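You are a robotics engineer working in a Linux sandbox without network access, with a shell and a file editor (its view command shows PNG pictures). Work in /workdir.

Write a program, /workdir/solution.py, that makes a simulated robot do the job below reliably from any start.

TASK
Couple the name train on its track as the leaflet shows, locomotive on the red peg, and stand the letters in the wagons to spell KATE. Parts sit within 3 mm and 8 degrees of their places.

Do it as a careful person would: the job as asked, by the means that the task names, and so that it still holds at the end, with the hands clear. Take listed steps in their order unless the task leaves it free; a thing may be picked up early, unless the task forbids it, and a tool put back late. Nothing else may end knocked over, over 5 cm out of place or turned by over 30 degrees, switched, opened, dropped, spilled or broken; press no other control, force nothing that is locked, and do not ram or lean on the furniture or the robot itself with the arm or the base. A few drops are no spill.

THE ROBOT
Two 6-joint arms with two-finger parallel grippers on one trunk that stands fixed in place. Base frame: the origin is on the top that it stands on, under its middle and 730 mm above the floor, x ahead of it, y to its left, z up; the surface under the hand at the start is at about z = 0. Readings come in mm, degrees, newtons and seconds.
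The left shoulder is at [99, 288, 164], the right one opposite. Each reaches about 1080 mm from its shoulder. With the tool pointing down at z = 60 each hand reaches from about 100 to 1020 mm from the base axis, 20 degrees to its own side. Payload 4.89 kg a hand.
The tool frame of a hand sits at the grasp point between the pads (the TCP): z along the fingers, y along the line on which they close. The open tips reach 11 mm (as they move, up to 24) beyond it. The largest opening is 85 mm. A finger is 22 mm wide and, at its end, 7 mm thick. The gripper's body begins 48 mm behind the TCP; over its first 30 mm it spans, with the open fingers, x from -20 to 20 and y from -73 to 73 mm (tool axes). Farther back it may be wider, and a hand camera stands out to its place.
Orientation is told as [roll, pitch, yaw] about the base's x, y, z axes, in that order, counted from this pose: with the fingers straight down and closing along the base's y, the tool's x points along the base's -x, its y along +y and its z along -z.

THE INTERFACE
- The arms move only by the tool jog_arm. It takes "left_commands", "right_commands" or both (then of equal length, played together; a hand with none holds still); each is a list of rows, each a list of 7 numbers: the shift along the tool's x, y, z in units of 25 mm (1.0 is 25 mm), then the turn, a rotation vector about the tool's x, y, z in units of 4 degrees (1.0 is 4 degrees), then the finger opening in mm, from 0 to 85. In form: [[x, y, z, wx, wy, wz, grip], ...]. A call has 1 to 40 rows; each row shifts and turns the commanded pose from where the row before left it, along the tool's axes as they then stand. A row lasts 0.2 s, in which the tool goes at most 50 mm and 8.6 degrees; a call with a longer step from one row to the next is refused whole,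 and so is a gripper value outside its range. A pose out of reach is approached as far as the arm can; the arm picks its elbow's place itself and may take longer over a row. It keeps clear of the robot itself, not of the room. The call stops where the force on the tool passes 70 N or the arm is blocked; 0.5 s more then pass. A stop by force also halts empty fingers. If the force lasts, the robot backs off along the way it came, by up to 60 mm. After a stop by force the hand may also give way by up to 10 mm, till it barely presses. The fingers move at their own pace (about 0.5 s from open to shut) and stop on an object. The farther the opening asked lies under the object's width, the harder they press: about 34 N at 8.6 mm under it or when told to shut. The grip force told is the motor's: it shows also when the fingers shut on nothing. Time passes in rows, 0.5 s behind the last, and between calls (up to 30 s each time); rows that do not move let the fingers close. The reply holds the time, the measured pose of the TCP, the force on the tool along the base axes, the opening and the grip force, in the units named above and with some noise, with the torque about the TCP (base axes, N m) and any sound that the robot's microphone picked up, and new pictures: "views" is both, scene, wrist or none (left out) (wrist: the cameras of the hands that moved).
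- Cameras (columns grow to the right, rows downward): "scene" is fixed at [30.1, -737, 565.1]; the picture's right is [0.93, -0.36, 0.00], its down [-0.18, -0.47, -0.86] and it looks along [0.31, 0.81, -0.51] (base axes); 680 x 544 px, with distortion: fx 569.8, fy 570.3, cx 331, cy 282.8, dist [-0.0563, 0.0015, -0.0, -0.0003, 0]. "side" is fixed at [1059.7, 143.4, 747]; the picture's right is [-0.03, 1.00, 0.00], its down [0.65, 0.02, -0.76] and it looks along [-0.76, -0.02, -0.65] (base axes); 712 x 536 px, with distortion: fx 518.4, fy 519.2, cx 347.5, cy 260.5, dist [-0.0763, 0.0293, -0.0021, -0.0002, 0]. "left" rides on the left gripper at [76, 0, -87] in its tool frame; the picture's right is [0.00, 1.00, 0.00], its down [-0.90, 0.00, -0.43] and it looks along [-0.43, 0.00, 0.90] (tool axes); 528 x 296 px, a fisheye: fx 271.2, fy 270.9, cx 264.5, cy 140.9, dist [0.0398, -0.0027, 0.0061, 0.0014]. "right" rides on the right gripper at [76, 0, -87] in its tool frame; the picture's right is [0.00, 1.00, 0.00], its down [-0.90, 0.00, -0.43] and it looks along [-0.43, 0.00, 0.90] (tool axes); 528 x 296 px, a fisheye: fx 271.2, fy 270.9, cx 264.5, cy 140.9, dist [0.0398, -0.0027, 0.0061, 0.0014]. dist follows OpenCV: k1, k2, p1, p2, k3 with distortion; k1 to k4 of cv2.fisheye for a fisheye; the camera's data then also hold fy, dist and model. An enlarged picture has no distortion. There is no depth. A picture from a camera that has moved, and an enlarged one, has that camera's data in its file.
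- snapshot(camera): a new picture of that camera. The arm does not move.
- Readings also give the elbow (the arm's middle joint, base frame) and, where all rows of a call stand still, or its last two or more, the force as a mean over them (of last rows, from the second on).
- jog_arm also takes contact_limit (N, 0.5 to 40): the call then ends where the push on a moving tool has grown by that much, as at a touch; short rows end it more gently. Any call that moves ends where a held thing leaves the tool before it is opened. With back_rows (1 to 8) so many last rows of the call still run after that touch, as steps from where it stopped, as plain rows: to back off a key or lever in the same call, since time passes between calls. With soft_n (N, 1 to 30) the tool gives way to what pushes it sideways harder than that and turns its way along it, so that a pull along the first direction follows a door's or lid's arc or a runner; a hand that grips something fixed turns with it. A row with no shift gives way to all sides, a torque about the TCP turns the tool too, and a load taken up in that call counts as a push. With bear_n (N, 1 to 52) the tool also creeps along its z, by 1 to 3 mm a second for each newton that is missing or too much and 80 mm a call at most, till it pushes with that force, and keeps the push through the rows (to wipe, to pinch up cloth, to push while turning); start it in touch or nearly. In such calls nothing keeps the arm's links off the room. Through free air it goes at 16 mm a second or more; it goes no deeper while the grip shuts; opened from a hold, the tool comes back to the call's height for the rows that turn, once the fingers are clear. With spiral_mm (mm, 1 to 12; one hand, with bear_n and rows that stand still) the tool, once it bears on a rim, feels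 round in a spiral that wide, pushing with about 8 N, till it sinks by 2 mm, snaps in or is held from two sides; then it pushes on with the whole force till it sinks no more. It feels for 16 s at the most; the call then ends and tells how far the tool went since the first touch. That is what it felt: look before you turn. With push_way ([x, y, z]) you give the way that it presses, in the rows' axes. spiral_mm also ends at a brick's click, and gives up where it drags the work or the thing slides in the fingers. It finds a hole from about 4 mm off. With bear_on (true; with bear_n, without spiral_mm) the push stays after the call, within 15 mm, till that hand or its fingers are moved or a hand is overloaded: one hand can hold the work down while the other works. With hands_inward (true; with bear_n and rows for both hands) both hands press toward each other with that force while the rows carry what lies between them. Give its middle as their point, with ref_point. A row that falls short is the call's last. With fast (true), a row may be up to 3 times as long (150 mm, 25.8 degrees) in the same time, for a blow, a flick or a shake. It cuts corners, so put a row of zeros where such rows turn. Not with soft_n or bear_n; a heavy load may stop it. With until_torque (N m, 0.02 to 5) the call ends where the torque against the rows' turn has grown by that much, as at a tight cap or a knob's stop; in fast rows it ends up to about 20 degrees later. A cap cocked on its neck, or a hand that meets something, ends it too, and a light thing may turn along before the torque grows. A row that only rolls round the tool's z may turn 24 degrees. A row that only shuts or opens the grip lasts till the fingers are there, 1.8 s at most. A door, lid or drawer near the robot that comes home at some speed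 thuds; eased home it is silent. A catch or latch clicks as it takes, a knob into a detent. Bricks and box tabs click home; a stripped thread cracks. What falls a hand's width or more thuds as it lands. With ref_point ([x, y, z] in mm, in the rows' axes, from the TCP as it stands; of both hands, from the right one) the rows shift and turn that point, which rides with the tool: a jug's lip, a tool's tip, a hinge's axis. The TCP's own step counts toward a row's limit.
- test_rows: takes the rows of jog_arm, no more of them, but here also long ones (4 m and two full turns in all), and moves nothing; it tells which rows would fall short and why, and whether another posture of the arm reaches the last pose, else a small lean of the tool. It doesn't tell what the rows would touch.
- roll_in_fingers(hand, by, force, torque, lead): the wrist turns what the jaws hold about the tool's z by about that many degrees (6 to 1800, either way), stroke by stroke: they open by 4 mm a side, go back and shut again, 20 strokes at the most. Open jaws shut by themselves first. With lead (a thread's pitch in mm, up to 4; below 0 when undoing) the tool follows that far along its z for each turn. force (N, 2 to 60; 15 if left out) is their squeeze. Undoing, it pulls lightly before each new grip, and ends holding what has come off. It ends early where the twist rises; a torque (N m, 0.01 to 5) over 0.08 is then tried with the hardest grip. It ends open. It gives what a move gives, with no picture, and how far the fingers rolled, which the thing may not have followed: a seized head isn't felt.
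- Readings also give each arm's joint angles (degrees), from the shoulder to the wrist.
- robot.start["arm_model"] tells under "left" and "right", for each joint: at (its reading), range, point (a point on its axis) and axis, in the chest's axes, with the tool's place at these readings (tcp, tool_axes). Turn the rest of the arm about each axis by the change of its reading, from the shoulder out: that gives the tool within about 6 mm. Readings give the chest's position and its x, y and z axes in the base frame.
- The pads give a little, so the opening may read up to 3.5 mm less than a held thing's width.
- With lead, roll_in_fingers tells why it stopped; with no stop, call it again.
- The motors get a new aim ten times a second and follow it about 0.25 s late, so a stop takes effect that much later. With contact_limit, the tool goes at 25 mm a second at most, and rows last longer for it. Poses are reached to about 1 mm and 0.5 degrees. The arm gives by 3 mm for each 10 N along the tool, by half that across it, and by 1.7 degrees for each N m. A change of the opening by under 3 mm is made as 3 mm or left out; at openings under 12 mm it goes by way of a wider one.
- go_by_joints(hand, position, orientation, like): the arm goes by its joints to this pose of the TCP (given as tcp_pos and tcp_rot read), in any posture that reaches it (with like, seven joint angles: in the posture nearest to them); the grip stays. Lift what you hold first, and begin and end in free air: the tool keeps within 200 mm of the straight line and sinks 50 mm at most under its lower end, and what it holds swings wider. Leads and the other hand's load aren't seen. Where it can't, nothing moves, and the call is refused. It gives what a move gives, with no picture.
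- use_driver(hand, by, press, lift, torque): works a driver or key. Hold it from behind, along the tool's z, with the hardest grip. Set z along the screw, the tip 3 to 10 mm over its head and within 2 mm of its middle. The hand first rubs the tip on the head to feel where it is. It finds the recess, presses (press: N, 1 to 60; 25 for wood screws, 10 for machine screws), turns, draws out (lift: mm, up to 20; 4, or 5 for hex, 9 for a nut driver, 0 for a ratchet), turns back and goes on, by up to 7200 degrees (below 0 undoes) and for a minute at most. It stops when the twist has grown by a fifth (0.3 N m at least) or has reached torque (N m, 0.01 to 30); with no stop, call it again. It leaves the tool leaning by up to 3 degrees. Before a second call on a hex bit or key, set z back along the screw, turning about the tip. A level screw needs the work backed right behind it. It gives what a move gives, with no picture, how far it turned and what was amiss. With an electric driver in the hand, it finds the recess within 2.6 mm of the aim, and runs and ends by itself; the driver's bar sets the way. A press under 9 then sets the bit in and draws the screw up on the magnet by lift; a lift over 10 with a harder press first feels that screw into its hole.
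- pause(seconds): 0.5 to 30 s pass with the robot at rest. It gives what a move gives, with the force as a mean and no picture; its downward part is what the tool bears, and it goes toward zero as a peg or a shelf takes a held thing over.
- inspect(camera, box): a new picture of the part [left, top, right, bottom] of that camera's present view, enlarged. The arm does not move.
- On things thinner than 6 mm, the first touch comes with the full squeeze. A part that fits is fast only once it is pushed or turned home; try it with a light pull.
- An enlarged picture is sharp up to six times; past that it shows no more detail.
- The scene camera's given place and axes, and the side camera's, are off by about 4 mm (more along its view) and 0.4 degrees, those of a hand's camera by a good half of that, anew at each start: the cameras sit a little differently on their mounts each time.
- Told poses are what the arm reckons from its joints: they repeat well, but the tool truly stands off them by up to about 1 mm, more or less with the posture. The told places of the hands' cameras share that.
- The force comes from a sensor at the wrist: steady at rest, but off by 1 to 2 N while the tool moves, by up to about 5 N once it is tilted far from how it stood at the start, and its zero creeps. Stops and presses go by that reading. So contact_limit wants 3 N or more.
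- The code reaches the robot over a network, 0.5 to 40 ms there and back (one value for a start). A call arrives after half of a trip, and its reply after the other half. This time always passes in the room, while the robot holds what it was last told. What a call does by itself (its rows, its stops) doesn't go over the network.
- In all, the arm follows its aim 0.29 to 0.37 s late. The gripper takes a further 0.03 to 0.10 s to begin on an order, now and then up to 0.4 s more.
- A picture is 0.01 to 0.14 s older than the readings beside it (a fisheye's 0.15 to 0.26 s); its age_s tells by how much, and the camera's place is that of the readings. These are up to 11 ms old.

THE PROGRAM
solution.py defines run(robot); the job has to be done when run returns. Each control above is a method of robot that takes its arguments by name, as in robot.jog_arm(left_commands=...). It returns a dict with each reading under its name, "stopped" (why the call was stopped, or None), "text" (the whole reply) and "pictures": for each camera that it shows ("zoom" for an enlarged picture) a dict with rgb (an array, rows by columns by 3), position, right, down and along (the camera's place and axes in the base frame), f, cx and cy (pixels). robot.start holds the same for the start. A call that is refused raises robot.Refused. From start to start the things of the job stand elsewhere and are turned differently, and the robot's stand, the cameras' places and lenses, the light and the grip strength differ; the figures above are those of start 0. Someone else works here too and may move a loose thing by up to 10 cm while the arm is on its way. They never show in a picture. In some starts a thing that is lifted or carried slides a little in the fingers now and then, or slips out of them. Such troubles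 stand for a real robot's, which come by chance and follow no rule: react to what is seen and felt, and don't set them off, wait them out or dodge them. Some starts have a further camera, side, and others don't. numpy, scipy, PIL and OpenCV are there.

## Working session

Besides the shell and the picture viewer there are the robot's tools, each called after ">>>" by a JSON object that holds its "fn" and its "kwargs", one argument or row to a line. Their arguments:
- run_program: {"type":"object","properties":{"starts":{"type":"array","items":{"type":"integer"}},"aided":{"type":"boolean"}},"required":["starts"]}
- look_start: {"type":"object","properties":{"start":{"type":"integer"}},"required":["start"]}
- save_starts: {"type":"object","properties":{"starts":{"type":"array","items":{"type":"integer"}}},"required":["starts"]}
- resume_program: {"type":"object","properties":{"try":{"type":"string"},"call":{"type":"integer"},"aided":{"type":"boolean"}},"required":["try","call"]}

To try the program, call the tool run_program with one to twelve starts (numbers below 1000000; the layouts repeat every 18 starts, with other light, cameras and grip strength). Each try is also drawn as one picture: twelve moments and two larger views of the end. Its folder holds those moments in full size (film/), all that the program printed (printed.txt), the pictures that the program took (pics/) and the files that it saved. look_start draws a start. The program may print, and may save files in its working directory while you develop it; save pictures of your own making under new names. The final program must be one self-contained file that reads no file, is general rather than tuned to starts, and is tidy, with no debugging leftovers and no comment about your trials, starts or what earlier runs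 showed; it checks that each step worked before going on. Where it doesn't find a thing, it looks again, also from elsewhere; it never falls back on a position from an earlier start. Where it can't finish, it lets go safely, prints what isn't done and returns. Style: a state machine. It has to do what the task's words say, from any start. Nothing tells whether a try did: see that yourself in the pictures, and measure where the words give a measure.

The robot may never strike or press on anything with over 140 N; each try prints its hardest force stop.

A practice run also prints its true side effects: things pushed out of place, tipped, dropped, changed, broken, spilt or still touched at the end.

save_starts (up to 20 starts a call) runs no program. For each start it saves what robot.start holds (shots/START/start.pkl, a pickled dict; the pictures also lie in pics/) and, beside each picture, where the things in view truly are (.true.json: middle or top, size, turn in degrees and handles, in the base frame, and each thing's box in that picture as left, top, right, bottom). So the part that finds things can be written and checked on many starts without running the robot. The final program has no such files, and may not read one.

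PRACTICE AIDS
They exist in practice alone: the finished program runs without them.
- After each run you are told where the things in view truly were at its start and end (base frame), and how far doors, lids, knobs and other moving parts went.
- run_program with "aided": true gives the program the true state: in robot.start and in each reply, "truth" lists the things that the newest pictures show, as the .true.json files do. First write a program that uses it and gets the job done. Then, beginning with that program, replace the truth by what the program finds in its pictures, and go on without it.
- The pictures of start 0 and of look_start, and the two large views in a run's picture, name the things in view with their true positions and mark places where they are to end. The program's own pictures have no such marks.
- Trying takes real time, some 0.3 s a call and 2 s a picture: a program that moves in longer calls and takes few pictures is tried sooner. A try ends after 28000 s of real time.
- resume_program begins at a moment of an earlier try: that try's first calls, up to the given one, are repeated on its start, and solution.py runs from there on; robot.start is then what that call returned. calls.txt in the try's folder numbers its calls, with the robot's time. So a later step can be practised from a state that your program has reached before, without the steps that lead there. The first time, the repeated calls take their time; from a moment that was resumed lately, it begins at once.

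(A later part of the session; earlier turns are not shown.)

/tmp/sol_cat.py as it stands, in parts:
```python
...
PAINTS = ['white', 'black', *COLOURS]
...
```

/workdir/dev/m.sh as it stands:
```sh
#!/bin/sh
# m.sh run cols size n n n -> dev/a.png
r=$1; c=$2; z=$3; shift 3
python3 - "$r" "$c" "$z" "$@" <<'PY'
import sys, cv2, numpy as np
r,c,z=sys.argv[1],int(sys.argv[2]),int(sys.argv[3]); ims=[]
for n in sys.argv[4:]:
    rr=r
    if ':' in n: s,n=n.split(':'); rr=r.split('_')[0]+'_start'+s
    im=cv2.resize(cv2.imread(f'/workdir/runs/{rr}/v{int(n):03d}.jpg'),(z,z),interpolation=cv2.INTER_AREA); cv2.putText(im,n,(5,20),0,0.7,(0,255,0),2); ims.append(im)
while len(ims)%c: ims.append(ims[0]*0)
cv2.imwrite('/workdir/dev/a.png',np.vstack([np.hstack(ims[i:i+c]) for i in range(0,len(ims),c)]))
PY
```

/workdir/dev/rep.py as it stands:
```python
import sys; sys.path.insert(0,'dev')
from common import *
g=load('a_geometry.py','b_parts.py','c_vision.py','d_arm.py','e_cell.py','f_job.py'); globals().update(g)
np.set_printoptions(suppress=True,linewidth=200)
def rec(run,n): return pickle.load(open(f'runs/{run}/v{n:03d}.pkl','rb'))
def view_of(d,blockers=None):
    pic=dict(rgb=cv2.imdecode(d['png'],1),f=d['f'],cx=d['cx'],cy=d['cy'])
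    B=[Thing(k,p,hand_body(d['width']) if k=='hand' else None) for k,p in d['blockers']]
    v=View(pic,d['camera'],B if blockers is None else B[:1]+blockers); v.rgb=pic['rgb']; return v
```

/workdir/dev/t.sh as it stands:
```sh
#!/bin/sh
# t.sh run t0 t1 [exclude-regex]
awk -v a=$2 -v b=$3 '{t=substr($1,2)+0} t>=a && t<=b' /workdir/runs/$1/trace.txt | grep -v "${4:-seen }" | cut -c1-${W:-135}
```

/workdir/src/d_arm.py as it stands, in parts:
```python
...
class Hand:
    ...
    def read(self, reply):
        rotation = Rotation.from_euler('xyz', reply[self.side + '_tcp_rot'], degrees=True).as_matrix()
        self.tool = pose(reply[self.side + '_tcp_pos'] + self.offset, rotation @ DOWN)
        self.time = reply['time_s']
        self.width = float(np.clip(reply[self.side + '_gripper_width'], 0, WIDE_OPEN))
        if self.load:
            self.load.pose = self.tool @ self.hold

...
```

View /workdir/dev/a.png

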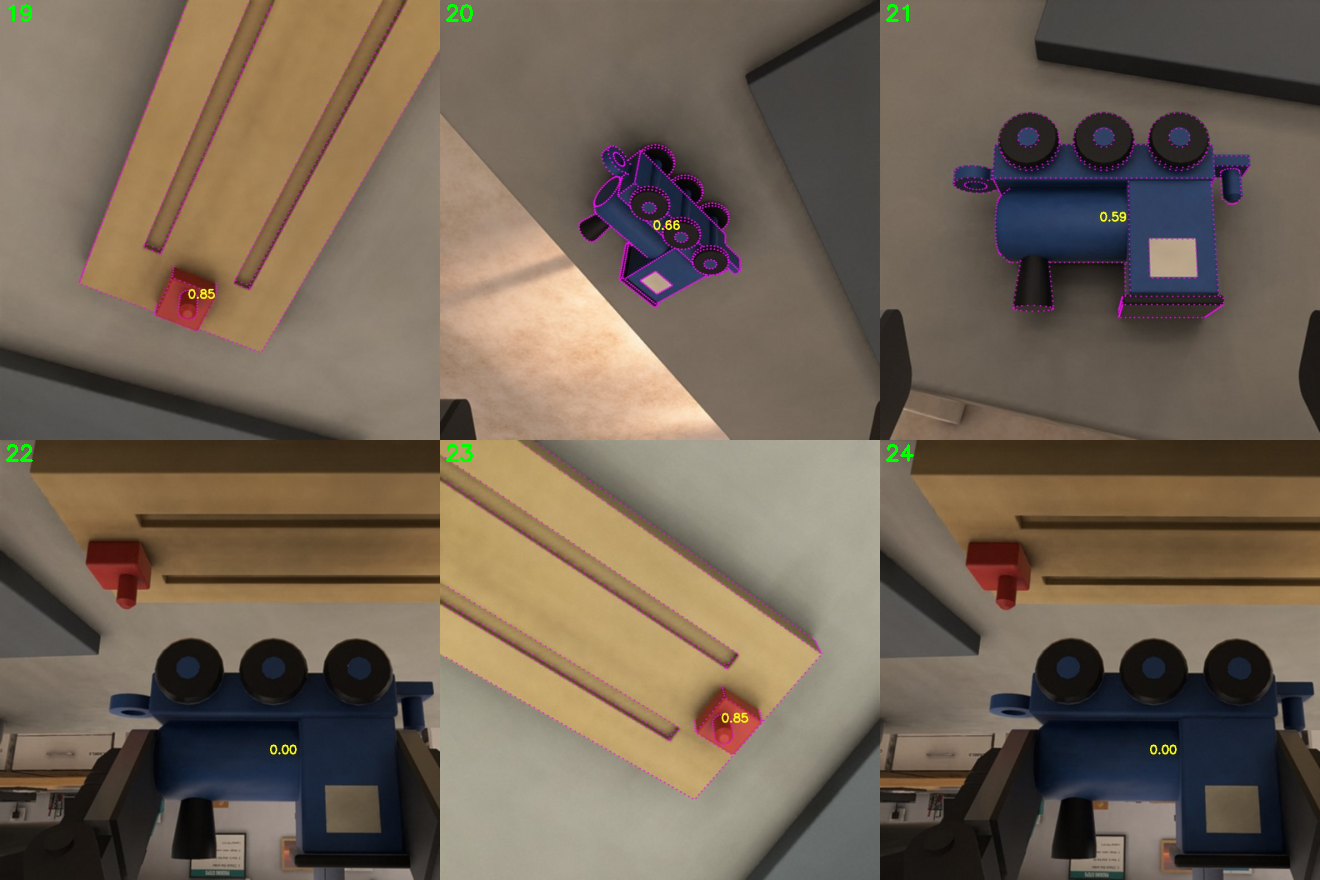

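```bash
cd /workdir && cat runs/009_start24/printed.txt | head -30; W=150 dev/t.sh 009_start24 195 372 | head -130
```

```text
[238] recover step 2: the arm was stopped on its way
[262] set_down step 2: the arm was stopped on its way
[312] recover step 2: the part has left the fingers
[367] recover step 2: the part met something above its place
[403] recover step 2: the part met something above its place
[429] set_down step 2: the part met something above its place
[476] recover step 2: the part met something above its place
[512] recover step 2: the part met something above its place
[535] set_down step 2: the part met something above its place
[588] recover step 2: the part met something above its place
dev abort
end t=610 calls=343 views=77 real=2101 cpu=54 tries=[1, 1, 1, 6] placed=2 rss=173
[196]   travel right [350. 127.  95.] tilt 0 True
[196]   view 31
[196]     fit wagon s0.70 sh0.73 d [ 0.6  -0.2  -0.01 -0.08 -0.28 -0.09]
[196]     find wagon s0.74 sh0.73 d [ 0.91 -0.26 -0.43 -0.19 -0.41 -0.15]
[196]     fit track s0.83 sh0.17 d [ 0.    0.48  0.1   0.   -0.01  0.11]
[196]     fit locomotive s0.39 sh0.15 d [ 0.08  0.05  0.01  0.19 -0.01  0.45]
[198]   feel right to [350.6 127.4  68. ] off [0.3 0.3 0.1] F [-0.3, -0.4, 0.5]
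[198]   view 32
[198]     fit wagon s0.70 sh0.70 d [ 0.53 -0.21  0.03 -0.09 -0.17 -0.11]
[198]     find wagon s0.72 sh0.70 d [ 0.16 -0.06 -0.3  -0.11  0.05 -0.07]
[198]     fit track s0.76 sh0.17 d [ 0.    0.4   0.15 -0.01 -0.01  0.1 ]
[198]     fit locomotive s0.29 sh0.11 d [ 0.1   0.25  0.04 -0.04 -0.01  0.14]
[200]   feel right to [350.5 133.5  68. ] off [ 0.2 -0.3 -0.1] F [0.4, -0.3, 0.5]
[200]   view 33
[200]     fit wagon s0.67 sh0.62 d [ 0.51 -0.21  0.03 -0.07 -0.13 -0.12]
[200]     find wagon s0.69 sh0.62 d [ 0.3  -0.02 -0.4   0.07 -0.11 -0.06]
[200]     fit track s0.78 sh0.17 d [ 0.    0.45  0.13 -0.   -0.    0.1 ]
[200]     fit locomotive s0.39 sh0.25 d [ 0.1   0.34  0.03  0.03 -0.03  0.13]
[204]   feel right to [350.5 133.5  54.2] off [ 0.3 -0.1  1.5] F [-0.2, -1.2, 2.6]
[204]   view 34
[204]     fit wagon s0.70 sh0.45 d [ 0.44 -0.19  0.04  0.06 -0.03 -0.13]
[204]     find wagon s0.71 sh0.45 d [ 0.59  0.11 -0.72  0.47 -0.28  0.03]
[204]     fit track s0.81 sh0.14 d [-0.    0.28  0.18 -0.    0.    0.07]
[204]     fit locomotive s0.38 sh0.28 d [ 0.13  0.28  0.05  0.05 -0.    0.16]
[204]   home? True wagon [0.1  0.51 0.72 0.27 0.16 0.02]
[204] LET_GO step 1 call 116 
[206]   grip 36 -> 36.0 F [0.1, -0.3, 0.6]
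[209]   feel right to [350.6 133.2 105.7] off [-0.1 -0.  -1. ] F [0.4, -0.7, -0.1]
[209]   view 35
[209]     fit track s0.82 sh0.28 d [ 0.01  0.36  0.14 -0.   -0.01  0.12]
[209]     fit locomotive s0.44 sh0.28 d [-0.03  0.36  0.02  0.03 -0.03  0.04]
[209]     fit wagon s0.67 sh0.89 d [ 0.34  0.4   0.28  0.03  0.18 -0.03]
[209]   home? True wagon [ 0.34  0.4   0.28  0.03  0.18 -0.03]
[209] ACCEPT step 1 call 119 
[209] CHOOSE step 1 call 119 
[209] EXAMINE step 2 call 119 wagon [434.2 374.4  27.5] yaw 128.2 tilt 0.8
[214]   travel right [ 125. -150.  650.] tilt 0 True
[220]   travel left [373. 354. 196.] tilt 19 True
[220]   view 36
[220]     find wagon s0.74 sh1.00 d [ 1.01  2.21 -0.06  0.96 -0.21 -0.1 ]
[220] MAKE_PLAN step 2 call 124 wagon [432.2 374.   27.3] yaw 128.1 tilt 0.2
[220] PICK step 2 call 125 left w26 o48 cost 0.0 z [ 0.  0. -1.] x [-1.  0.  0.] stop None
[226]   travel left [432. 375. 112.] tilt 0 True
[226]   view 37
[226]     find wagon s0.68 sh1.00 d [-0.16 -0.4  -0.08 -0.09  0.29  0.02]
[226]     fit wagon s0.67 sh1.00 d [-0.03 -0.4  -0.27 -0.1   0.17 -0.  ]
[229]   feel left to [431.8 375.   91.2] off [0.7 0.3 0.1] F [-0.2, 0.2, 0.1]
[233]   feel left to [431.8 375.   56.2] off [1.  0.6 0.9] F [-0.5, 0.5, 0.0]
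[234]   grip 0 -> 25.8 F [-0.5, 0.2, 0.0]
[237]   feel left to [432.8 375.6  71.1] off [-0.3 -0.  -0.4] F [-0.8, -0.1, -0.4]
[237] PUT_IN_PLACE step 2 call 132 
[238]   STOPPED stopped in row 4 (left hand): the held thing left the tool; the commanded pose is now the measured one
[238] RECOVER step 2 call 134 the arm was stopped on its way
[240] CHOOSE step 2 call 136 
[240] EXAMINE step 2 call 136 wagon [242.3 430.1  17.8] yaw -86.9 tilt 20.9
[243]   travel left [294. 392. 186.] tilt 19 True
[245]   grip 85 -> 85.0 F [-0.6, -0.4, -0.4]
[245]   view 38
[245]     find wagon s0.69 sh1.00 d [ 1.48 -3.13  3.12  0.21 -0.28 -0.1 ]
[245] MAKE_PLAN step 2 call 140 wagon [238.4 428.3  19.9] yaw -87.0 tilt 21.1
[245] PICK step 2 call 141 left w46 o68 cost 5.0 z [ 0.   -0.71 -0.71] x [-0.   -0.71  0.71] stop [210. 269.  -0.]
[252]   travel left [270. 429. 101.] tilt 24 True
[252]   view 39
[252]     find wagon s0.73 sh1.00 d [ 0.23  0.63  0.27 -0.07 -0.04  0.13]
[252]     fit wagon s0.73 sh1.00 d [ 0.24  0.68  0.4  -0.06 -0.07  0.13]
[254]   feel left to [262.9 428.4  83.1] off [ 0.1 -0.5  0.5] F [-0.5, -0.4, 0.5]
[258]   feel left to [248.7 427.7  51.1] off [ 0.2 -0.  -0.3] F [-0.6, 0.4, 0.3]
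[260]   grip 0 -> 45.9 F [-0.3, 0.5, 0.6]
[262]   feel left to [248.7 427.7  65.1] off [ 0.2 -0.  -0.1] F [-0.4, 0.3, 0.3]
[262] SET_DOWN step 2 call 148 the arm was stopped on its way
[265]   travel left [230. 270.  77.] tilt 45 True
[265]   view 40
[265]     fit wagon s0.64 sh0.77 d [0.22 0.07 0.02 0.26 0.07 0.02]
[265]     find wagon s0.64 sh0.76 d [0.25 0.11 0.08 0.31 0.05 0.03]
[268]   feel left to [230.2 270.3  56.9] off [ 0.4  0.1 -0.1] F [-1.3, -0.1, 1.3]
[272]   STOPPED stopped in row 16 (left hand): the force on the tool changed by as much as was asked; the commanded pose now lies on the row's line, a
[272]   feel left to [230.2 270.3  36.9] off [ 0.6 -0.1  4.7] F [-1.0, 0.6, 2.2]
[273]   grip 56 -> 56.4 F [-1.0, 0.2, 1.6]
[276]   feel left to [266.3 272.2  76.8] off [ 0.1  0.3 -0.1] F [-0.4, 1.2, 1.2]
[276] CHOOSE step 2 call 155 
[276] EXAMINE step 2 call 155 wagon [210.6 269.9  16.7] yaw -87.2 tilt 0.2
[279]   travel left [345. 228. 130.] tilt 53 True
[280]   grip 85 -> 85.0 F [-1.3, 0.0, 1.2]
[280]   view 41
[280]     find wagon s0.72 sh1.00 d [-0.34 -0.24 -1.36 -0.18  0.31  0.58]
[280] MAKE_PLAN step 2 call 159 wagon [210.3 270.1  15.2] yaw -86.6 tilt 0.2
[286]   travel left [125. 150. 650.] tilt 0 True
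[286] PICK step 2 call 162 right w26 o48 cost 0.0 z [ 0.  0. -1.] x [-1.  0.  0.] stop None
[292]   travel right [211. 269.  99.] tilt 0 True
[292]   view 42
[292]     find wagon s0.71 sh1.00 d [ 0.36 -0.35 -0.1   0.37 -0.19  0.21]
[292]     fit wagon s0.71 sh1.00 d [ 0.35 -0.39 -0.1   0.25 -0.18  0.18]
[295]   feel right to [209.9 268.9  79.4] off [-0.6  0.3  0. ] F [0.2, 0.0, 0.5]
[298]   feel right to [209.9 268.9  44.4] off [-0.8  0.5  0.2] F [0.6, -0.4, 0.5]
[300]   grip 0 -> 25.8 F [0.5, -0.2, 1.3]
[302]   feel right to [209.1 269.3  58.6] off [ 0.2  0.2 -0.3] F [0.9, -0.4, -0.2]
[302] PUT_IN_PLACE step 2 call 169 
[306]   travel right [357.  66.  95.] tilt 0 True
[306]   view 43
[306]     fit wagon s0.38 sh0.75 d [-0.69 -0.02 -0.54  0.11 -0.55  0.04]
[306]     find wagon s0.73 sh0.76 d [ 0.43 -0.15 -4.05  0.08  0.32 -0.18]
[306]     fit track s0.80 sh0.22 d [ 0.    0.66  0.12  0.   -0.01  0.08]
[306]     fit wagon s0.66 sh0.50 d [ 0.15  0.34  0.04 -0.08 -0.02 -0.04]
[308]   feel right to [357.2  66.3  72. ] off [ 0.1  0.  -0.6] F [0.4, -0.3, 0.4]
[308]   view 44
[308]     fit wagon s0.72 sh0.76 d [ 0.01 -0.02  0.01  0.03 -0.02 -0.03]
[308]     find wagon s0.72 sh0.76 d [ 0.01 -0.03  0.01  0.02 -0.02 -0.04]
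[308]     fit track s0.72 sh0.22 d [ 0.    0.67  0.14  0.   -0.01  0.06]
[308]     fit wagon s0.64 sh0.48 d [0.18 0.33 0.03 0.06 0.01 0.08]
[310]   feel right to [356.6  72.2  72.6] off [-0.7 -0.1 -0.2] F [0.6, -0.8, 0.0]
[310]   view 45
[310]     fit wagon s0.71 sh0.76 d [ 0.    0.01  0.03  0.09 -0.   -0.02]
[310]     find wagon s0.70 sh0.76 d [-0.03  0.09  0.06  0.26  0.01  0.02]
[310]     fit track s0.73 sh0.22 d [ 0.    0.62  0.13 -0.   -0.    0.01]
[310]     fit wagon s0.66 sh0.46 d [ 0.07  0.29  0.04 -0.01 -0.01  0.06]
[312]   STOPPED stopped in row 3 (right hand): the held thing left the tool; the commanded pose is now the measured one
[312]   feel right to [357.4  72.4  72.2] off [-0.3  0.1  0.4] F [0.2, -0.9, 0.5]
[312]   view 46
[312] RECOVER step 2 call 178 the part has left the fingers
[316]   grip 10 -> 9.9 F [0.2, -0.6, 0.4]
[319]   feel right to [357.2  72.9 122.6] off [-0.   0.1 -0.3] F [0.5, -0.6, 0.2]
[319] INSPECT step 2 call 182 
[325]   travel right [ 125. -150.  650.] tilt 0 True
[329]   travel left [336. 217. 147.] tilt 7 True
[329]   view 47
[329]     fit track s0.76 sh0.20 d [-0.18 -0.13  0.01  0.02  0.   -0.02]
[332]   travel left [298. 184. 192.] tilt 18 True
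[332]   view 48
[332]     fit track s0.80 sh0.22 d [-0.15  0.05 -0.17  0.02  0.    0.02]
[332]     fit locomotive s0.65 sh0.94 d [ 0.03  0.33  0.11 -0.55  0.27  0.22]
```

```bash
cd /workdir && cat runs/009_start27/printed.txt | head -30; W=150 dev/t.sh 009_start27 205 330 'seen \| fit \| find ' | head -70; cat runs/009_start32/printed.txt | head; W=190 dev/t.sh 009_start32 108 150 'seen \| fit \| find ' | head -40
```

```text
[231] recover step 2: the arm was stopped on its way
[346] search step 4: 
[368] over step 4: no hand finds a way to take the part
[371] over step 4: no hand finds a way to take the part
[375] over step 4: no hand finds a way to take the part
[378] over step 4: no hand finds a way to take the part
dev abort
end t=378 calls=219 views=61 real=1365 cpu=52 tries=[1, 1, 1, 2, 1, 5] placed=4 rss=174
[205]   grip 36 -> 36.0 F [0.3, -0.2, 0.4]
[208]   feel left to [308.4 -21.4 105.5] off [ 0.3 -0.4 -2.1] F [0.3, -0.4, -0.3]
[208]   view 34
[208]   home? True wagon [-0.26 -0.28  0.31  0.53 -0.02 -0.24]
[208] ACCEPT step 1 call 119 
[208] CHOOSE step 1 call 119 
[208] EXAMINE step 2 call 119 wagon [505.2 214.5  14.1] yaw 83.1 tilt 1.6
[212]   travel left [449. 244. 182.] tilt 20 True
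[213]   grip 85 -> 85.0 F [0.4, -1.4, 0.1]
[213]   view 35
[213] MAKE_PLAN step 2 call 123 wagon [505.1 214.8  15.1] yaw 82.7 tilt 0.5
[213] PICK step 2 call 124 left w26 o48 cost 0.0 z [ 0.  0. -1.] x [-1.  0.  0.] stop None
[220]   travel left [505. 215.  99.] tilt 0 True
[220]   view 36
[222]   feel left to [505.  215.2  78.9] off [0.  0.1 0.6] F [-0.6, -0.3, -0.1]
[226]   feel left to [505.2 215.4  43.9] off [ 0.5 -0.2  0.9] F [-0.3, -0.3, 0.2]
[228]   grip 0 -> 26.0 F [-0.3, -0.2, 0.4]
[230]   feel left to [505.8 215.1  58.8] off [-0.2  0.2 -0.5] F [-0.2, -0.2, -0.6]
[230] PUT_IN_PLACE step 2 call 131 
[231]   STOPPED stopped in row 5 (left hand): the held thing left the tool; the commanded pose is now the measured one
[231] RECOVER step 2 call 133 the arm was stopped on its way
[234] CHOOSE step 2 call 135 
[234] EXAMINE step 2 call 135 wagon [207.2 322.1  25.9] yaw -147.9 tilt 0.5
[238]   travel left [198. 260. 194.] tilt 20 True
[239]   grip 85 -> 85.0 F [0.4, -1.8, 0.2]
[239]   view 37
[239] MAKE_PLAN step 2 call 139 wagon [206.8 321.   26.4] yaw -147.7 tilt 0.5
[247]   travel left [125. 150. 650.] tilt 0 True
[247] PICK step 2 call 142 right w26 o48 cost 0.0 z [ 0.  0. -1.] x [-1.  0.  0.] stop None
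[254]   travel right [206. 320. 111.] tilt 0 True
[254]   view 38
[256]   feel right to [206.6 321.3  91. ] off [-0.2  0.8  0.8] F [0.0, -0.2, -0.1]
[260]   feel right to [206.7 321.4  56. ] off [-0.2  0.5 -0.5] F [0.1, -0.1, 0.0]
[261]   grip 0 -> 26.0 F [0.2, -0.2, 0.6]
[263]   feel right to [206.7 321.4  70. ] off [-0.2  0.4 -0.3] F [0.1, -0.1, -0.8]
[263] PUT_IN_PLACE step 2 call 149 
[276]   travel right [317. -91.  95.] tilt 0 True
[276]   view 39
[279]   feel right to [317.6 -89.4  72.3] off [ 1.   0.4 -0.7] F [0.4, 0.3, 0.0]
[279]   view 40
[281]   feel right to [317.5 -83.3  71.6] off [-0.7  0.3 -0.3] F [0.1, -0.4, -0.5]
[281]   view 41
[282]   feel right to [318.1 -83.6  72. ] off [-0.4 -0.2  0.6] F [0.2, 0.3, -0.3]
[282]   view 42
[286]   feel right to [317.7 -83.8  57.8] off [-0.2  0.1  1. ] F [-0.3, 0.4, 2.6]
[286]   view 43
[286]   home? True wagon [ 0.1   0.05  0.2   0.02  0.3  -0.2 ]
[286] LET_GO step 2 call 161 
[288]   grip 36 -> 36.0 F [0.3, 0.1, 0.0]
[291]   feel right to [318.4 -83.1 108.8] off [-0.   0.3 -2.2] F [0.3, 0.4, -0.2]
[291]   view 44
[291]   home? True wagon [-0.31  0.07  0.    0.45  0.15 -0.47]
[291] ACCEPT step 2 call 164 
[291] CHOOSE step 2 call 164 
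[291] EXAMINE step 3 call 164 wagon [347.  404.8  14.2] yaw 157.8 tilt 1.0
[297]   travel right [ 125. -150.  650.] tilt 0 True
[302]   travel left [291. 376. 182.] tilt 20 True
[302]   view 45
[302] MAKE_PLAN step 3 call 169 wagon [347.1 404.1  14.8] yaw 158.1 tilt 0.5
[302] PICK step 3 call 170 left w26 o48 cost 0.0 z [ 0.  0. -1.] x [-1.  0.  0.] stop None
[309]   travel left [346. 404.  99.] tilt 1 True
[309]   view 46
[311]   feel left to [346.1 403.9  79.3] off [ 1.1 -0.2 -0.2] F [0.4, 0.1, 0.2]
[315]   feel left to [346.1 404.   44.3] off [-0.7  0.1  0.1] F [0.3, -0.3, 0.4]
[317]   grip 0 -> 26.0 F [0.1, -0.1, 0.4]
[319]   feel left to [346.1 403.9  58.3] off [-0.8  0.  -0.3] F [0.1, -0.1, -0.5]
[319] PUT_IN_PLACE step 3 call 177 
[330]   travel left [ 324. -152.   95.] tilt 0 True
[330]   view 47
[126] over step 0: no hand finds a way to take the part
[132] over step 0: no hand finds a way to take the part
[136] over step 0: no hand finds a way to take the part
[140] over step 0: no hand finds a way to take the part
[144] over step 0: no hand finds a way to take the part
[148] over step 0: no hand finds a way to take the part
dev abort
end t=148 calls=85 views=25 real=479 cpu=36 tries=[1, 6] placed=0 rss=167
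[109]   travel left [409. 149. 148.] tilt 7 True
[109]   view 16
[113]   travel left [406. 152. 148.] tilt 7 True
[113]   view 17
[117]   travel left [399. 148. 148.] tilt 7 True
[117]   view 18
[123]   travel left [407. 142. 148.] tilt 7 True
[123]   view 19
[123]   mount left 4 [ 0.97  3.85  3.95  0.18  0.   -0.02] [-1.5 -0.9  0. ] track [394.3   6.9  17.3] yaw -94.1 tilt 0.0
[123] CHOOSE step None call 67 
[123] EXAMINE step 0 call 67 locomotive [539.5 324.4  18.2] yaw 28.2 tilt 97.0
[126]   travel left [541. 257. 189.] tilt 20 True
[126]   view 20
[126] MAKE_PLAN step 0 call 70 locomotive [538.8 327.1  16.2] yaw 28.0 tilt 96.3
[126]   OVER no hand finds a way to take the part
[126] CHOOSE step 0 call 70 
[126] EXAMINE step 0 call 70 locomotive [538.8 327.1  16.2] yaw 28.0 tilt 96.3
[132]   travel left [471. 326. 187.] tilt 20 True
[132]   view 21
[132] MAKE_PLAN step 0 call 73 locomotive [539.5 326.9  16.2] yaw 28.2 tilt 96.8
[132]   OVER no hand finds a way to take the part
[132] CHOOSE step 0 call 73 
[132] EXAMINE step 0 call 73 locomotive [539.5 326.9  16.2] yaw 28.2 tilt 96.8
[136]   travel left [480. 359. 187.] tilt 20 True
[136]   view 22
[136] MAKE_PLAN step 0 call 76 locomotive [539.2 326.4  16.1] yaw 28.0 tilt 96.7
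[136]   OVER no hand finds a way to take the part
[136] CHOOSE step 0 call 76 
[136] EXAMINE step 0 call 76 locomotive [539.2 326.4  16.1] yaw 28.0 tilt 96.7
[140]   travel left [504. 384. 187.] tilt 20 True
[140]   view 23
[140] MAKE_PLAN step 0 call 79 locomotive [539.1 326.2  16.2] yaw 28.0 tilt 96.7
[140]   OVER no hand finds a way to take the part
[140] CHOOSE step 0 call 79 
[140] EXAMINE step 0 call 79 locomotive [539.1 326.2  16.2] yaw 28.0 tilt 96.7
[144]   travel left [538. 394. 187.] tilt 20 True
[144]   view 24
[144] MAKE_PLAN step 0 call 82 locomotive [538.8 326.2  16.2] yaw 28.0 tilt 96.7
[144]   OVER no hand finds a way to take the part
[144] CHOOSE step 0 call 82 
```

```bash
cd /workdir && W=150 dev/t.sh 009_start27 340 380 | head -60; dev/m.sh 009_start27 4 330 56 57 58 59 32:20 32:21 32:22 32:24; ls runs/009_start27 | grep -v '^v'; ls runs/009_start27/film
```

```text
[341]   feel left to [ 323.8 -148.    57.4] off [ 0.6 -0.4  1.6] F [-0.2, 0.3, 2.8]
[341]   view 52
[341]     fit wagon s0.62 sh0.73 d [ 0.04  0.06  0.02  0.1  -0.12 -0.04]
[341]     find wagon s0.62 sh0.73 d [ 0.14  0.1  -0.13  0.19 -0.08  0.  ]
[341]     fit track s0.56 sh0.21 d [-0.32  0.3   0.38 -0.   -0.02  0.04]
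[341]     fit wagon s0.66 sh0.47 d [ 0.83 -0.02  0.04  0.09  0.01 -0.22]
[341]   home? True wagon [ 0.17 -0.25  0.59  0.18  0.21 -0.14]
[341] LET_GO step 3 call 191 
[343]   grip 36 -> 36.0 F [0.1, 0.2, 0.0]
[346]   feel left to [ 325.3 -148.9  108.9] off [ 0.2  0.  -1. ] F [0.1, -0.3, -0.2]
[346]   view 53
[346]     fit track s0.54 sh0.31 d [-0.36  0.32  0.26 -0.01 -0.01  0.01]
[346]     fit wagon s0.65 sh0.47 d [ 0.85 -0.12  0.02  0.15 -0.   -0.26]
[346]     fit wagon s0.62 sh0.96 d [ 0.04 -0.25  0.4   0.37  0.15 -0.31]
[346]   home? True wagon [ 0.04 -0.25  0.4   0.37  0.15 -0.31]
[346] ACCEPT step 3 call 194 
[346] CHOOSE step 3 call 194 
[346] SEARCH step 4 call 194 
[350]   travel left [274.  -3. 356.] tilt 6 True
[351]   grip 85 -> 85.0 F [0.3, -0.5, -0.2]
[351]   view 54
[355]   travel left [331. -21. 356.] tilt 6 True
[355]   view 55
[359]   travel left [216.  84. 356.] tilt 6 True
[359]   view 56
[363]   travel left [403.  74. 356.] tilt 6 True
[363]   view 57
[363] CHOOSE step 4 call 207 
[363] EXAMINE step 4 call 207 wagon [495.5 156.2  16.8] yaw -99.6 tilt 178.6
[368]   travel left [441. 189. 185.] tilt 20 True
[368]   view 58
[368]     find wagon s0.65 sh0.98 d [0.16 0.3  1.28 0.93 0.93 0.17]
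[368] MAKE_PLAN step 4 call 210 wagon [495.4 155.8  15.4] yaw -99.8 tilt 179.9
[368]   OVER no hand finds a way to take the part
[368] CHOOSE step 4 call 210 
[368] EXAMINE step 4 call 210 wagon [495.4 155.8  15.4] yaw -99.8 tilt 179.9
[371]   travel left [432. 157. 184.] tilt 20 True
[371]   view 59
[371]     find wagon s0.69 sh0.97 d [ 0.13 -0.05  0.03 -0.05  0.03  0.01]
[371] MAKE_PLAN step 4 call 213 wagon [495.4 155.7  15.4] yaw -99.8 tilt 179.9
[371]   OVER no hand finds a way to take the part
[371] CHOOSE step 4 call 213 
[371] EXAMINE step 4 call 213 wagon [495.4 155.7  15.4] yaw -99.8 tilt 179.9
[375]   travel left [440. 125. 183.] tilt 20 True
[375]   view 60
[375]     find wagon s0.68 sh0.94 d [ 0.11  0.05  0.23 -0.48 -0.21  0.01]
[375] MAKE_PLAN step 4 call 216 wagon [495.2 155.7  15.2] yaw -99.8 tilt 179.4
[375]   OVER no hand finds a way to take the part
[375] CHOOSE step 4 call 216 
[375] EXAMINE step 4 call 216 wagon [495.2 155.7  15.2] yaw -99.8 tilt 179.4
[378]   travel left [463. 101. 183.] tilt 20 True
[378]   view 61
[378]     find wagon s0.59 sh0.81 d [-0.17 -0.62  0.32  0.31  0.12  0.14]
[378] MAKE_PLAN step 4 call 219 wagon [495.9 155.7  14.9] yaw -100.0 tilt 179.7
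[378]   OVER no hand finds a way to take the part
[378] CHOOSE step 4 call 219 
calls.txt
film
film.png
pics
printed.txt
solution.py
trace.txt
00_0s.png
01_23s.png
02_50s.png
03_73s.png
04_97s.png
05_119s.png
06_150s.png
07_180s.png
08_214s.png
09_254s.png
10_328s.png
11_378s.png
```

View /workdir/dev/a.png

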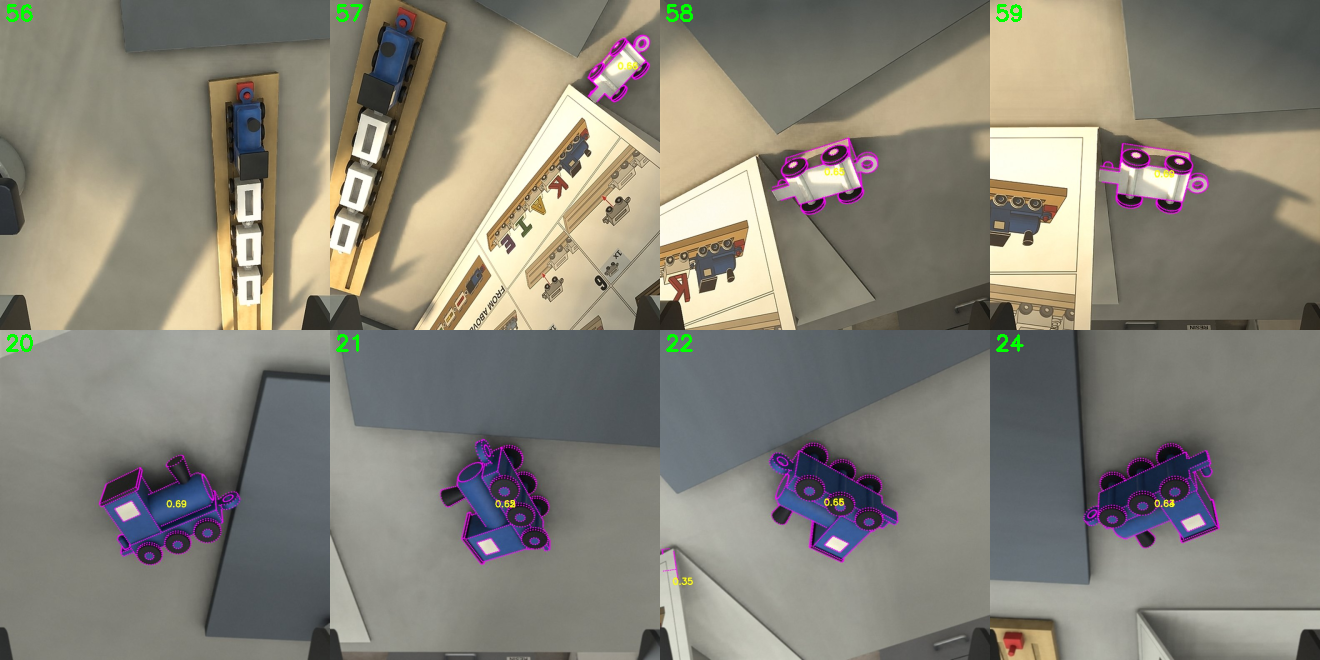

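```bash
cd /workdir && cat runs/009_start22/printed.txt runs/009_start25/printed.txt; dev/m.sh 009_start22 3 440 33 76 79 77 80 81; grep -n -A3 'view 33$\|view 76$\|view 79$' runs/009_start22/trace.txt | cut -c1-130; grep -B5 OVER runs/009_start25/trace.txt | cut -c1-130
```

```text
[188] recover step 1: the part is not seen in the fingers
[351] set_down step 4: 
[475] over step 6: the part is no longer where it was
[509] recover step 6: the part is not seen in the fingers
[551] recover step 6: the part is not seen in the fingers
[588] set_down step 6: the part is not seen in the fingers
end t=786 calls=458 views=125 real=3070 cpu=85 tries=[1, 1, 1, 1, 1, 2, 1, 3, 1, 1] placed=9 rss=177
[161] over step 1: the part is no longer where it was
[203] over step 2: the part is no longer where it was
end t=557 calls=344 views=97 real=1986 cpu=69 tries=[1, 1, 2, 2, 1, 1, 1, 1, 1, 1] placed=9 rss=176
187:[188]   view 33
188-[188]     fit wagon s0.15 sh0.41 d [ 0.51  0.16  0.23 -0.23 -0.02  0.09]
189-[188]     find wagon s0.26 sh0.53 d [ 2.76  0.08 -2.33  0.6  16.92  0.48]
190-[188] RECOVER step 1 call 111 the part is not seen in the fingers
--
519:[475]   view 76
520-[475]     find A s0.14 sh1.00 d [-0.85 -0.9  -0.32 -0.05  0.51 -0.12]
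521-[475]   OVER the part is no longer where it was
522-[475] CHOOSE step 6 call 271 
--
543:[504]   view 79
544-[504]     fit A s0.11 sh0.78 d [-0.63  0.07 -0.12 -0.42  0.38 -0.02]
545-[504]     find A s0.45 sh0.71 d [ 29.6    1.1   -3.56   0.71 -35.21   0.02]
546-[504]     fit track s0.72 sh0.15 d [-0.11 -0.49  0.09 -0.01 -0.   -0.08]
[154] MAKE_PLAN step 1 call 92 wagon [286.5 -69.4  15.2] yaw -0.1 tilt 0.5
[154] PICK step 1 call 93 left w26 o48 cost 0.0 z [ 0.  0. -1.] x [-1.  0.  0.] stop None
[161]   travel left [288. -69.  99.] tilt 0 True
[161]   view 28
[161]     find wagon s0.02 sh1.00 d [  6.55  -2.68   0.19   5.39  -0.38 179.79]
[161]   OVER the part is no longer where it was
--
[202]   travel left [310.  -9. 184.] tilt 20 True
[203]   grip 85 -> 85.0 F [0.9, 0.4, 0.0]
[203]   view 36
[203]     find wagon s0.01 sh0.98 d [13.96  4.35  0.35  0.1   0.11 -0.13]
[203]     seen wagon [ 235.2 -152.6   14.9] yaw -5.0 tilt 0.6 s0.78 sh1.00
[203]   OVER the part is no longer where it was
```

View /workdir/dev/a.png

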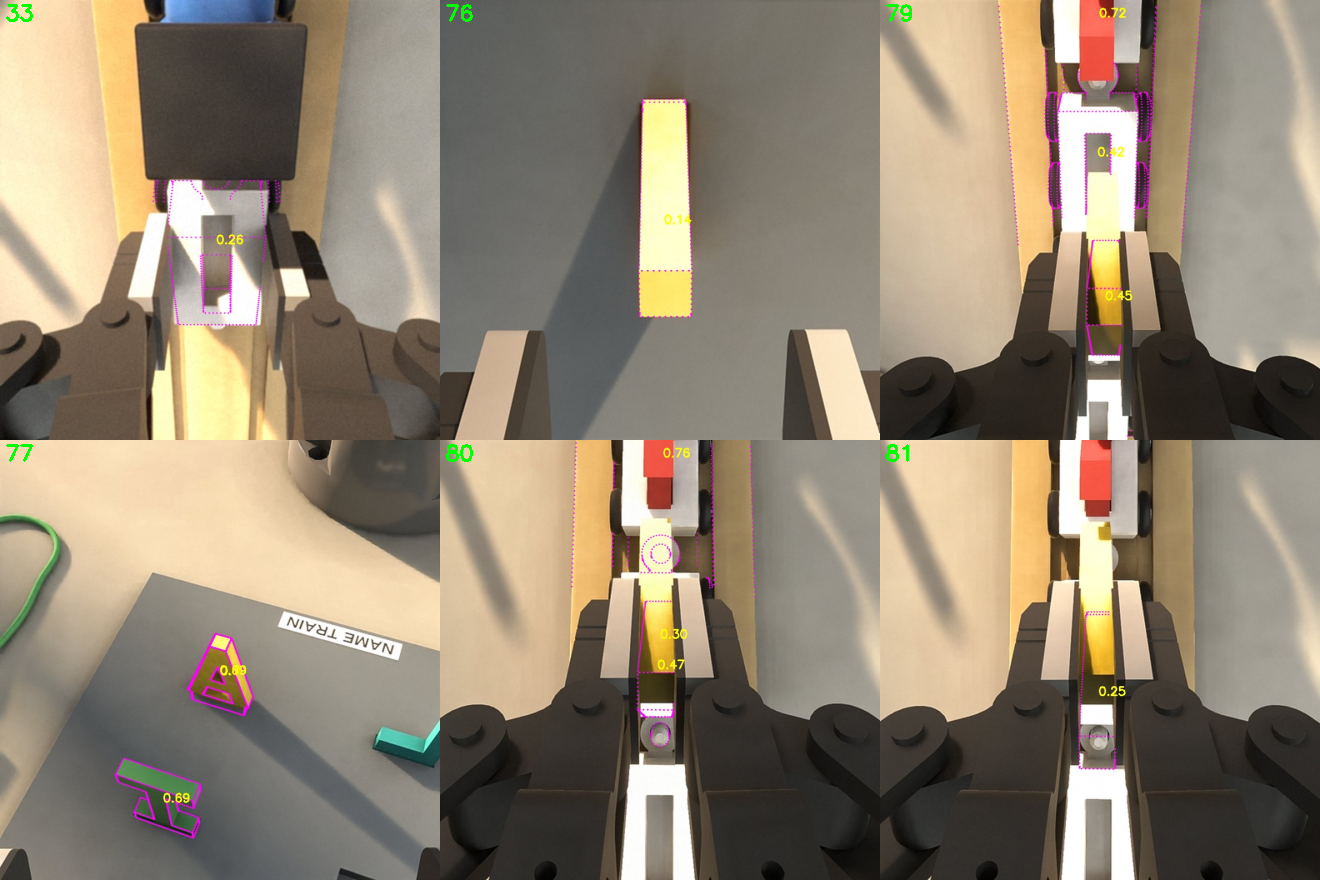

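```bash
cd /workdir && cat dev/v_survey.py dev/common.py; cat > dev/x.py <<'E'
from rep import *
for n,pts in ((76,[(.5,.35),(.5,.65),(.2,.2)]),(79,[(.5,.45),(.5,.6),(.5,.73),(.3,.3),(.42,.3),(.1,.5)]),(33,[(.42,.45),(.5,.5),(.55,.62),(.5,.85),(.25,.2)])):
    d=rec('009_start22',n); v=view_of(d); H,W=v.rgb.shape[:2]
    for x,y in pts:
        r,c=int(y*H),int(x*W); print(n,(x,y),v.rgb[r,c],{p:round(float(v.paints[i,r,c]),2) for i,p in enumerate(PAINTS) if v.paints[i,r,c]>0.02})
E
cd dev && cd .. && python3 -c "import sys; sys.path.insert(0,'dev'); exec(open('dev/x.py').read())"
```

```text
import sys; sys.path.insert(0,'dev')
from common import *
g=load('a_geometry.py','b_parts.py','c_vision.py','d_arm.py'); globals().update(g)
sys.modules['sol'].GOOD_ENOUGH=0.25
ims=[]; kinds=sys.argv[1].split(',')
def main():
  for s in map(int,sys.argv[2:]):
    d=pickle.load(open(f'runs/006_start{s}/out.pkl','rb')); T=truth(s)
    t=[t for t in T if t['name']=='name train leaflet'][0]
    R=turn(Z,t['yaw']); lf=Thing('leaflet',pose(np.array(t['centre'])-R@SHAPES['leaflet'].middle,R))
    t0=time.time(); out=[]; seen=set(); false=[]
    for vi,v in enumerate(d['views'][1:],1):
        view=View(v['pic'],cam_of(v['pic']),[lf,Thing('hand',v['tool'],hand_body(85))]); th=[]; tx=[]
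        for kind in kinds:
            for f in view.discover(kind):
                c=[t for t in T if t['name']==NAMES[kind]]
                if not c: continue
                t=min(c,key=lambda t:np.linalg.norm(t['centre']-f.middle))
                e=f.middle-t['centre']; R=f.pose[:3,:3]
                dy=(np.degrees(np.arctan2(R[1,0],R[0,0]))-t['yaw']+180)%360-180; dt=f.tilt-t['tilt']
                if kind in 'AT': dy=(dy+90)%180-90
                ok=np.linalg.norm(e)<14 and abs(dy)<8 and abs(dt)<8
                if ok: out.append(f'{kind[0]}{f.merit*100:.0f}'); seen.add(tuple(t['centre']))
                elif np.linalg.norm(e)<30: false.append(f'~{vi}{kind[0]}{f.merit:.2f}/{f.shown:.1f}({dy:.0f},{dt:.0f})')
                else: false.append(f'!{vi}{kind[0]}{f.merit:.2f}/{f.shown:.1f}')
                th.append(f); tx.append(f'{f.merit:.2f}')
    print(s,f'{time.time()-t0:.0f}s',*out); print('   BAD',*false,'MISSED',[(t['name'],t['centre']) for t in T if t['name'] in [NAMES[k] for k in kinds] and tuple(t['centre']) not in seen])
import cProfile,pstats
cProfile.run('main()','/tmp/prof'); pstats.Stats('/tmp/prof').sort_stats('cumtime').print_stats(22)
import sys, pickle, json, glob, time
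sys.path.insert(0, 'dev')
from mont import mont
def load(*names):
    g = {}
    import types
    m = types.ModuleType('sol'); sys.modules['sol'] = m
    src = ''.join(open(f'src/{n}').read() for n in names)
    open('/tmp/sol_cat.py', 'w').write(src)
    exec(compile(src, '/tmp/sol_cat.py', 'exec'), m.__dict__)
    return {k: v for k, v in m.__dict__.items() if not k.startswith('__')}
def truth(s):
    things = {}
    for f in glob.glob(f'shots/{s % 18}/pics/*.true.json'):
        for t in json.load(open(f))['things']:
            things[(t['name'], tuple(t['centre']))] = t
    return list(things.values())
import numpy as np, cv2
def cam_of(p):
    from scipy.spatial.transform import Rotation
    T = np.eye(4); T[:3, :3] = Rotation.from_matrix(np.array([p['right'], p['down'], p['along']]).T).as_matrix(); T[:3, 3] = p['position']; return T
def overlay(g, view, things, k=2, texts=None, rgb=None):
    im = cv2.resize((view.image if rgb is None else rgb).clip(0, 255).astype(np.uint8), None, fx=k, fy=k, interpolation=cv2.INTER_CUBIC)
    for i, t in enumerate(things):
        e = t.shape.edges_from(g['apply'](g['inverse'](t.pose), view.eye))
        P = g['apply'](t.pose, t.shape.edges[e]); uv = view.project(P); sh = view.shows(P, but=t)
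        for u, s in zip(uv, sh):
            if np.abs(u).max() < 3000: cv2.circle(im, tuple(((u + .5) * k * 16 - 8).astype(int)), 14, (255, 0, 255) if s else (0, 120, 255), -1, cv2.LINE_AA, 4)
        if texts is not None:
            u = (view.project(g['apply'](t.pose, t.shape.landmark)) * k).clip(30, 528 * k - 90).astype(int)
            cv2.putText(im, texts[i], tuple(u + [-30, 50]), 0, 0.45 * k, (255, 255, 0), 2)
    return im
NAMES = {'wagon': 'toy wagon', 'locomotive': 'toy locomotive', 'track': 'train track', 'leaflet': 'name train leaflet', 'K': 'red letter', 'A': 'yellow letter', 'T': 'green letter', 'E': 'purple letter', 'L': 'teal letter', 'N': 'pink letter'}
76 (0.5, 0.35) [255 255 186] {'white': 0.95}
76 (0.5, 0.65) [255 233 109] {'wood': 0.29, 'yellow': 1.0}
76 (0.2, 0.2) [100 100  97] {'white': 0.82}
79 (0.5, 0.45) [255 255 209] {'white': 1.0}
79 (0.5, 0.6) [254 241 115] {'yellow': 0.48}
79 (0.5, 0.73) [151 114  32] {'wood': 1.0, 'yellow': 1.0}
79 (0.3, 0.3) [252 204 127] {'wood': 1.0}
79 (0.42, 0.3) [255 255 255] {'white': 1.0}
79 (0.1, 0.5) [217 197 167] {'white': 0.86}
33 (0.42, 0.45) [255 255 255] {'white': 1.0}
33 (0.5, 0.5) [119 110 107] {'white': 0.36, 'black': 0.44}
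33 (0.55, 0.62) [255 255 247] {'white': 1.0}
33 (0.5, 0.85) [255 250 164] {'white': 0.68}
33 (0.25, 0.2) [255 207 123] {'wood': 1.0, 'yellow': 0.2}
```

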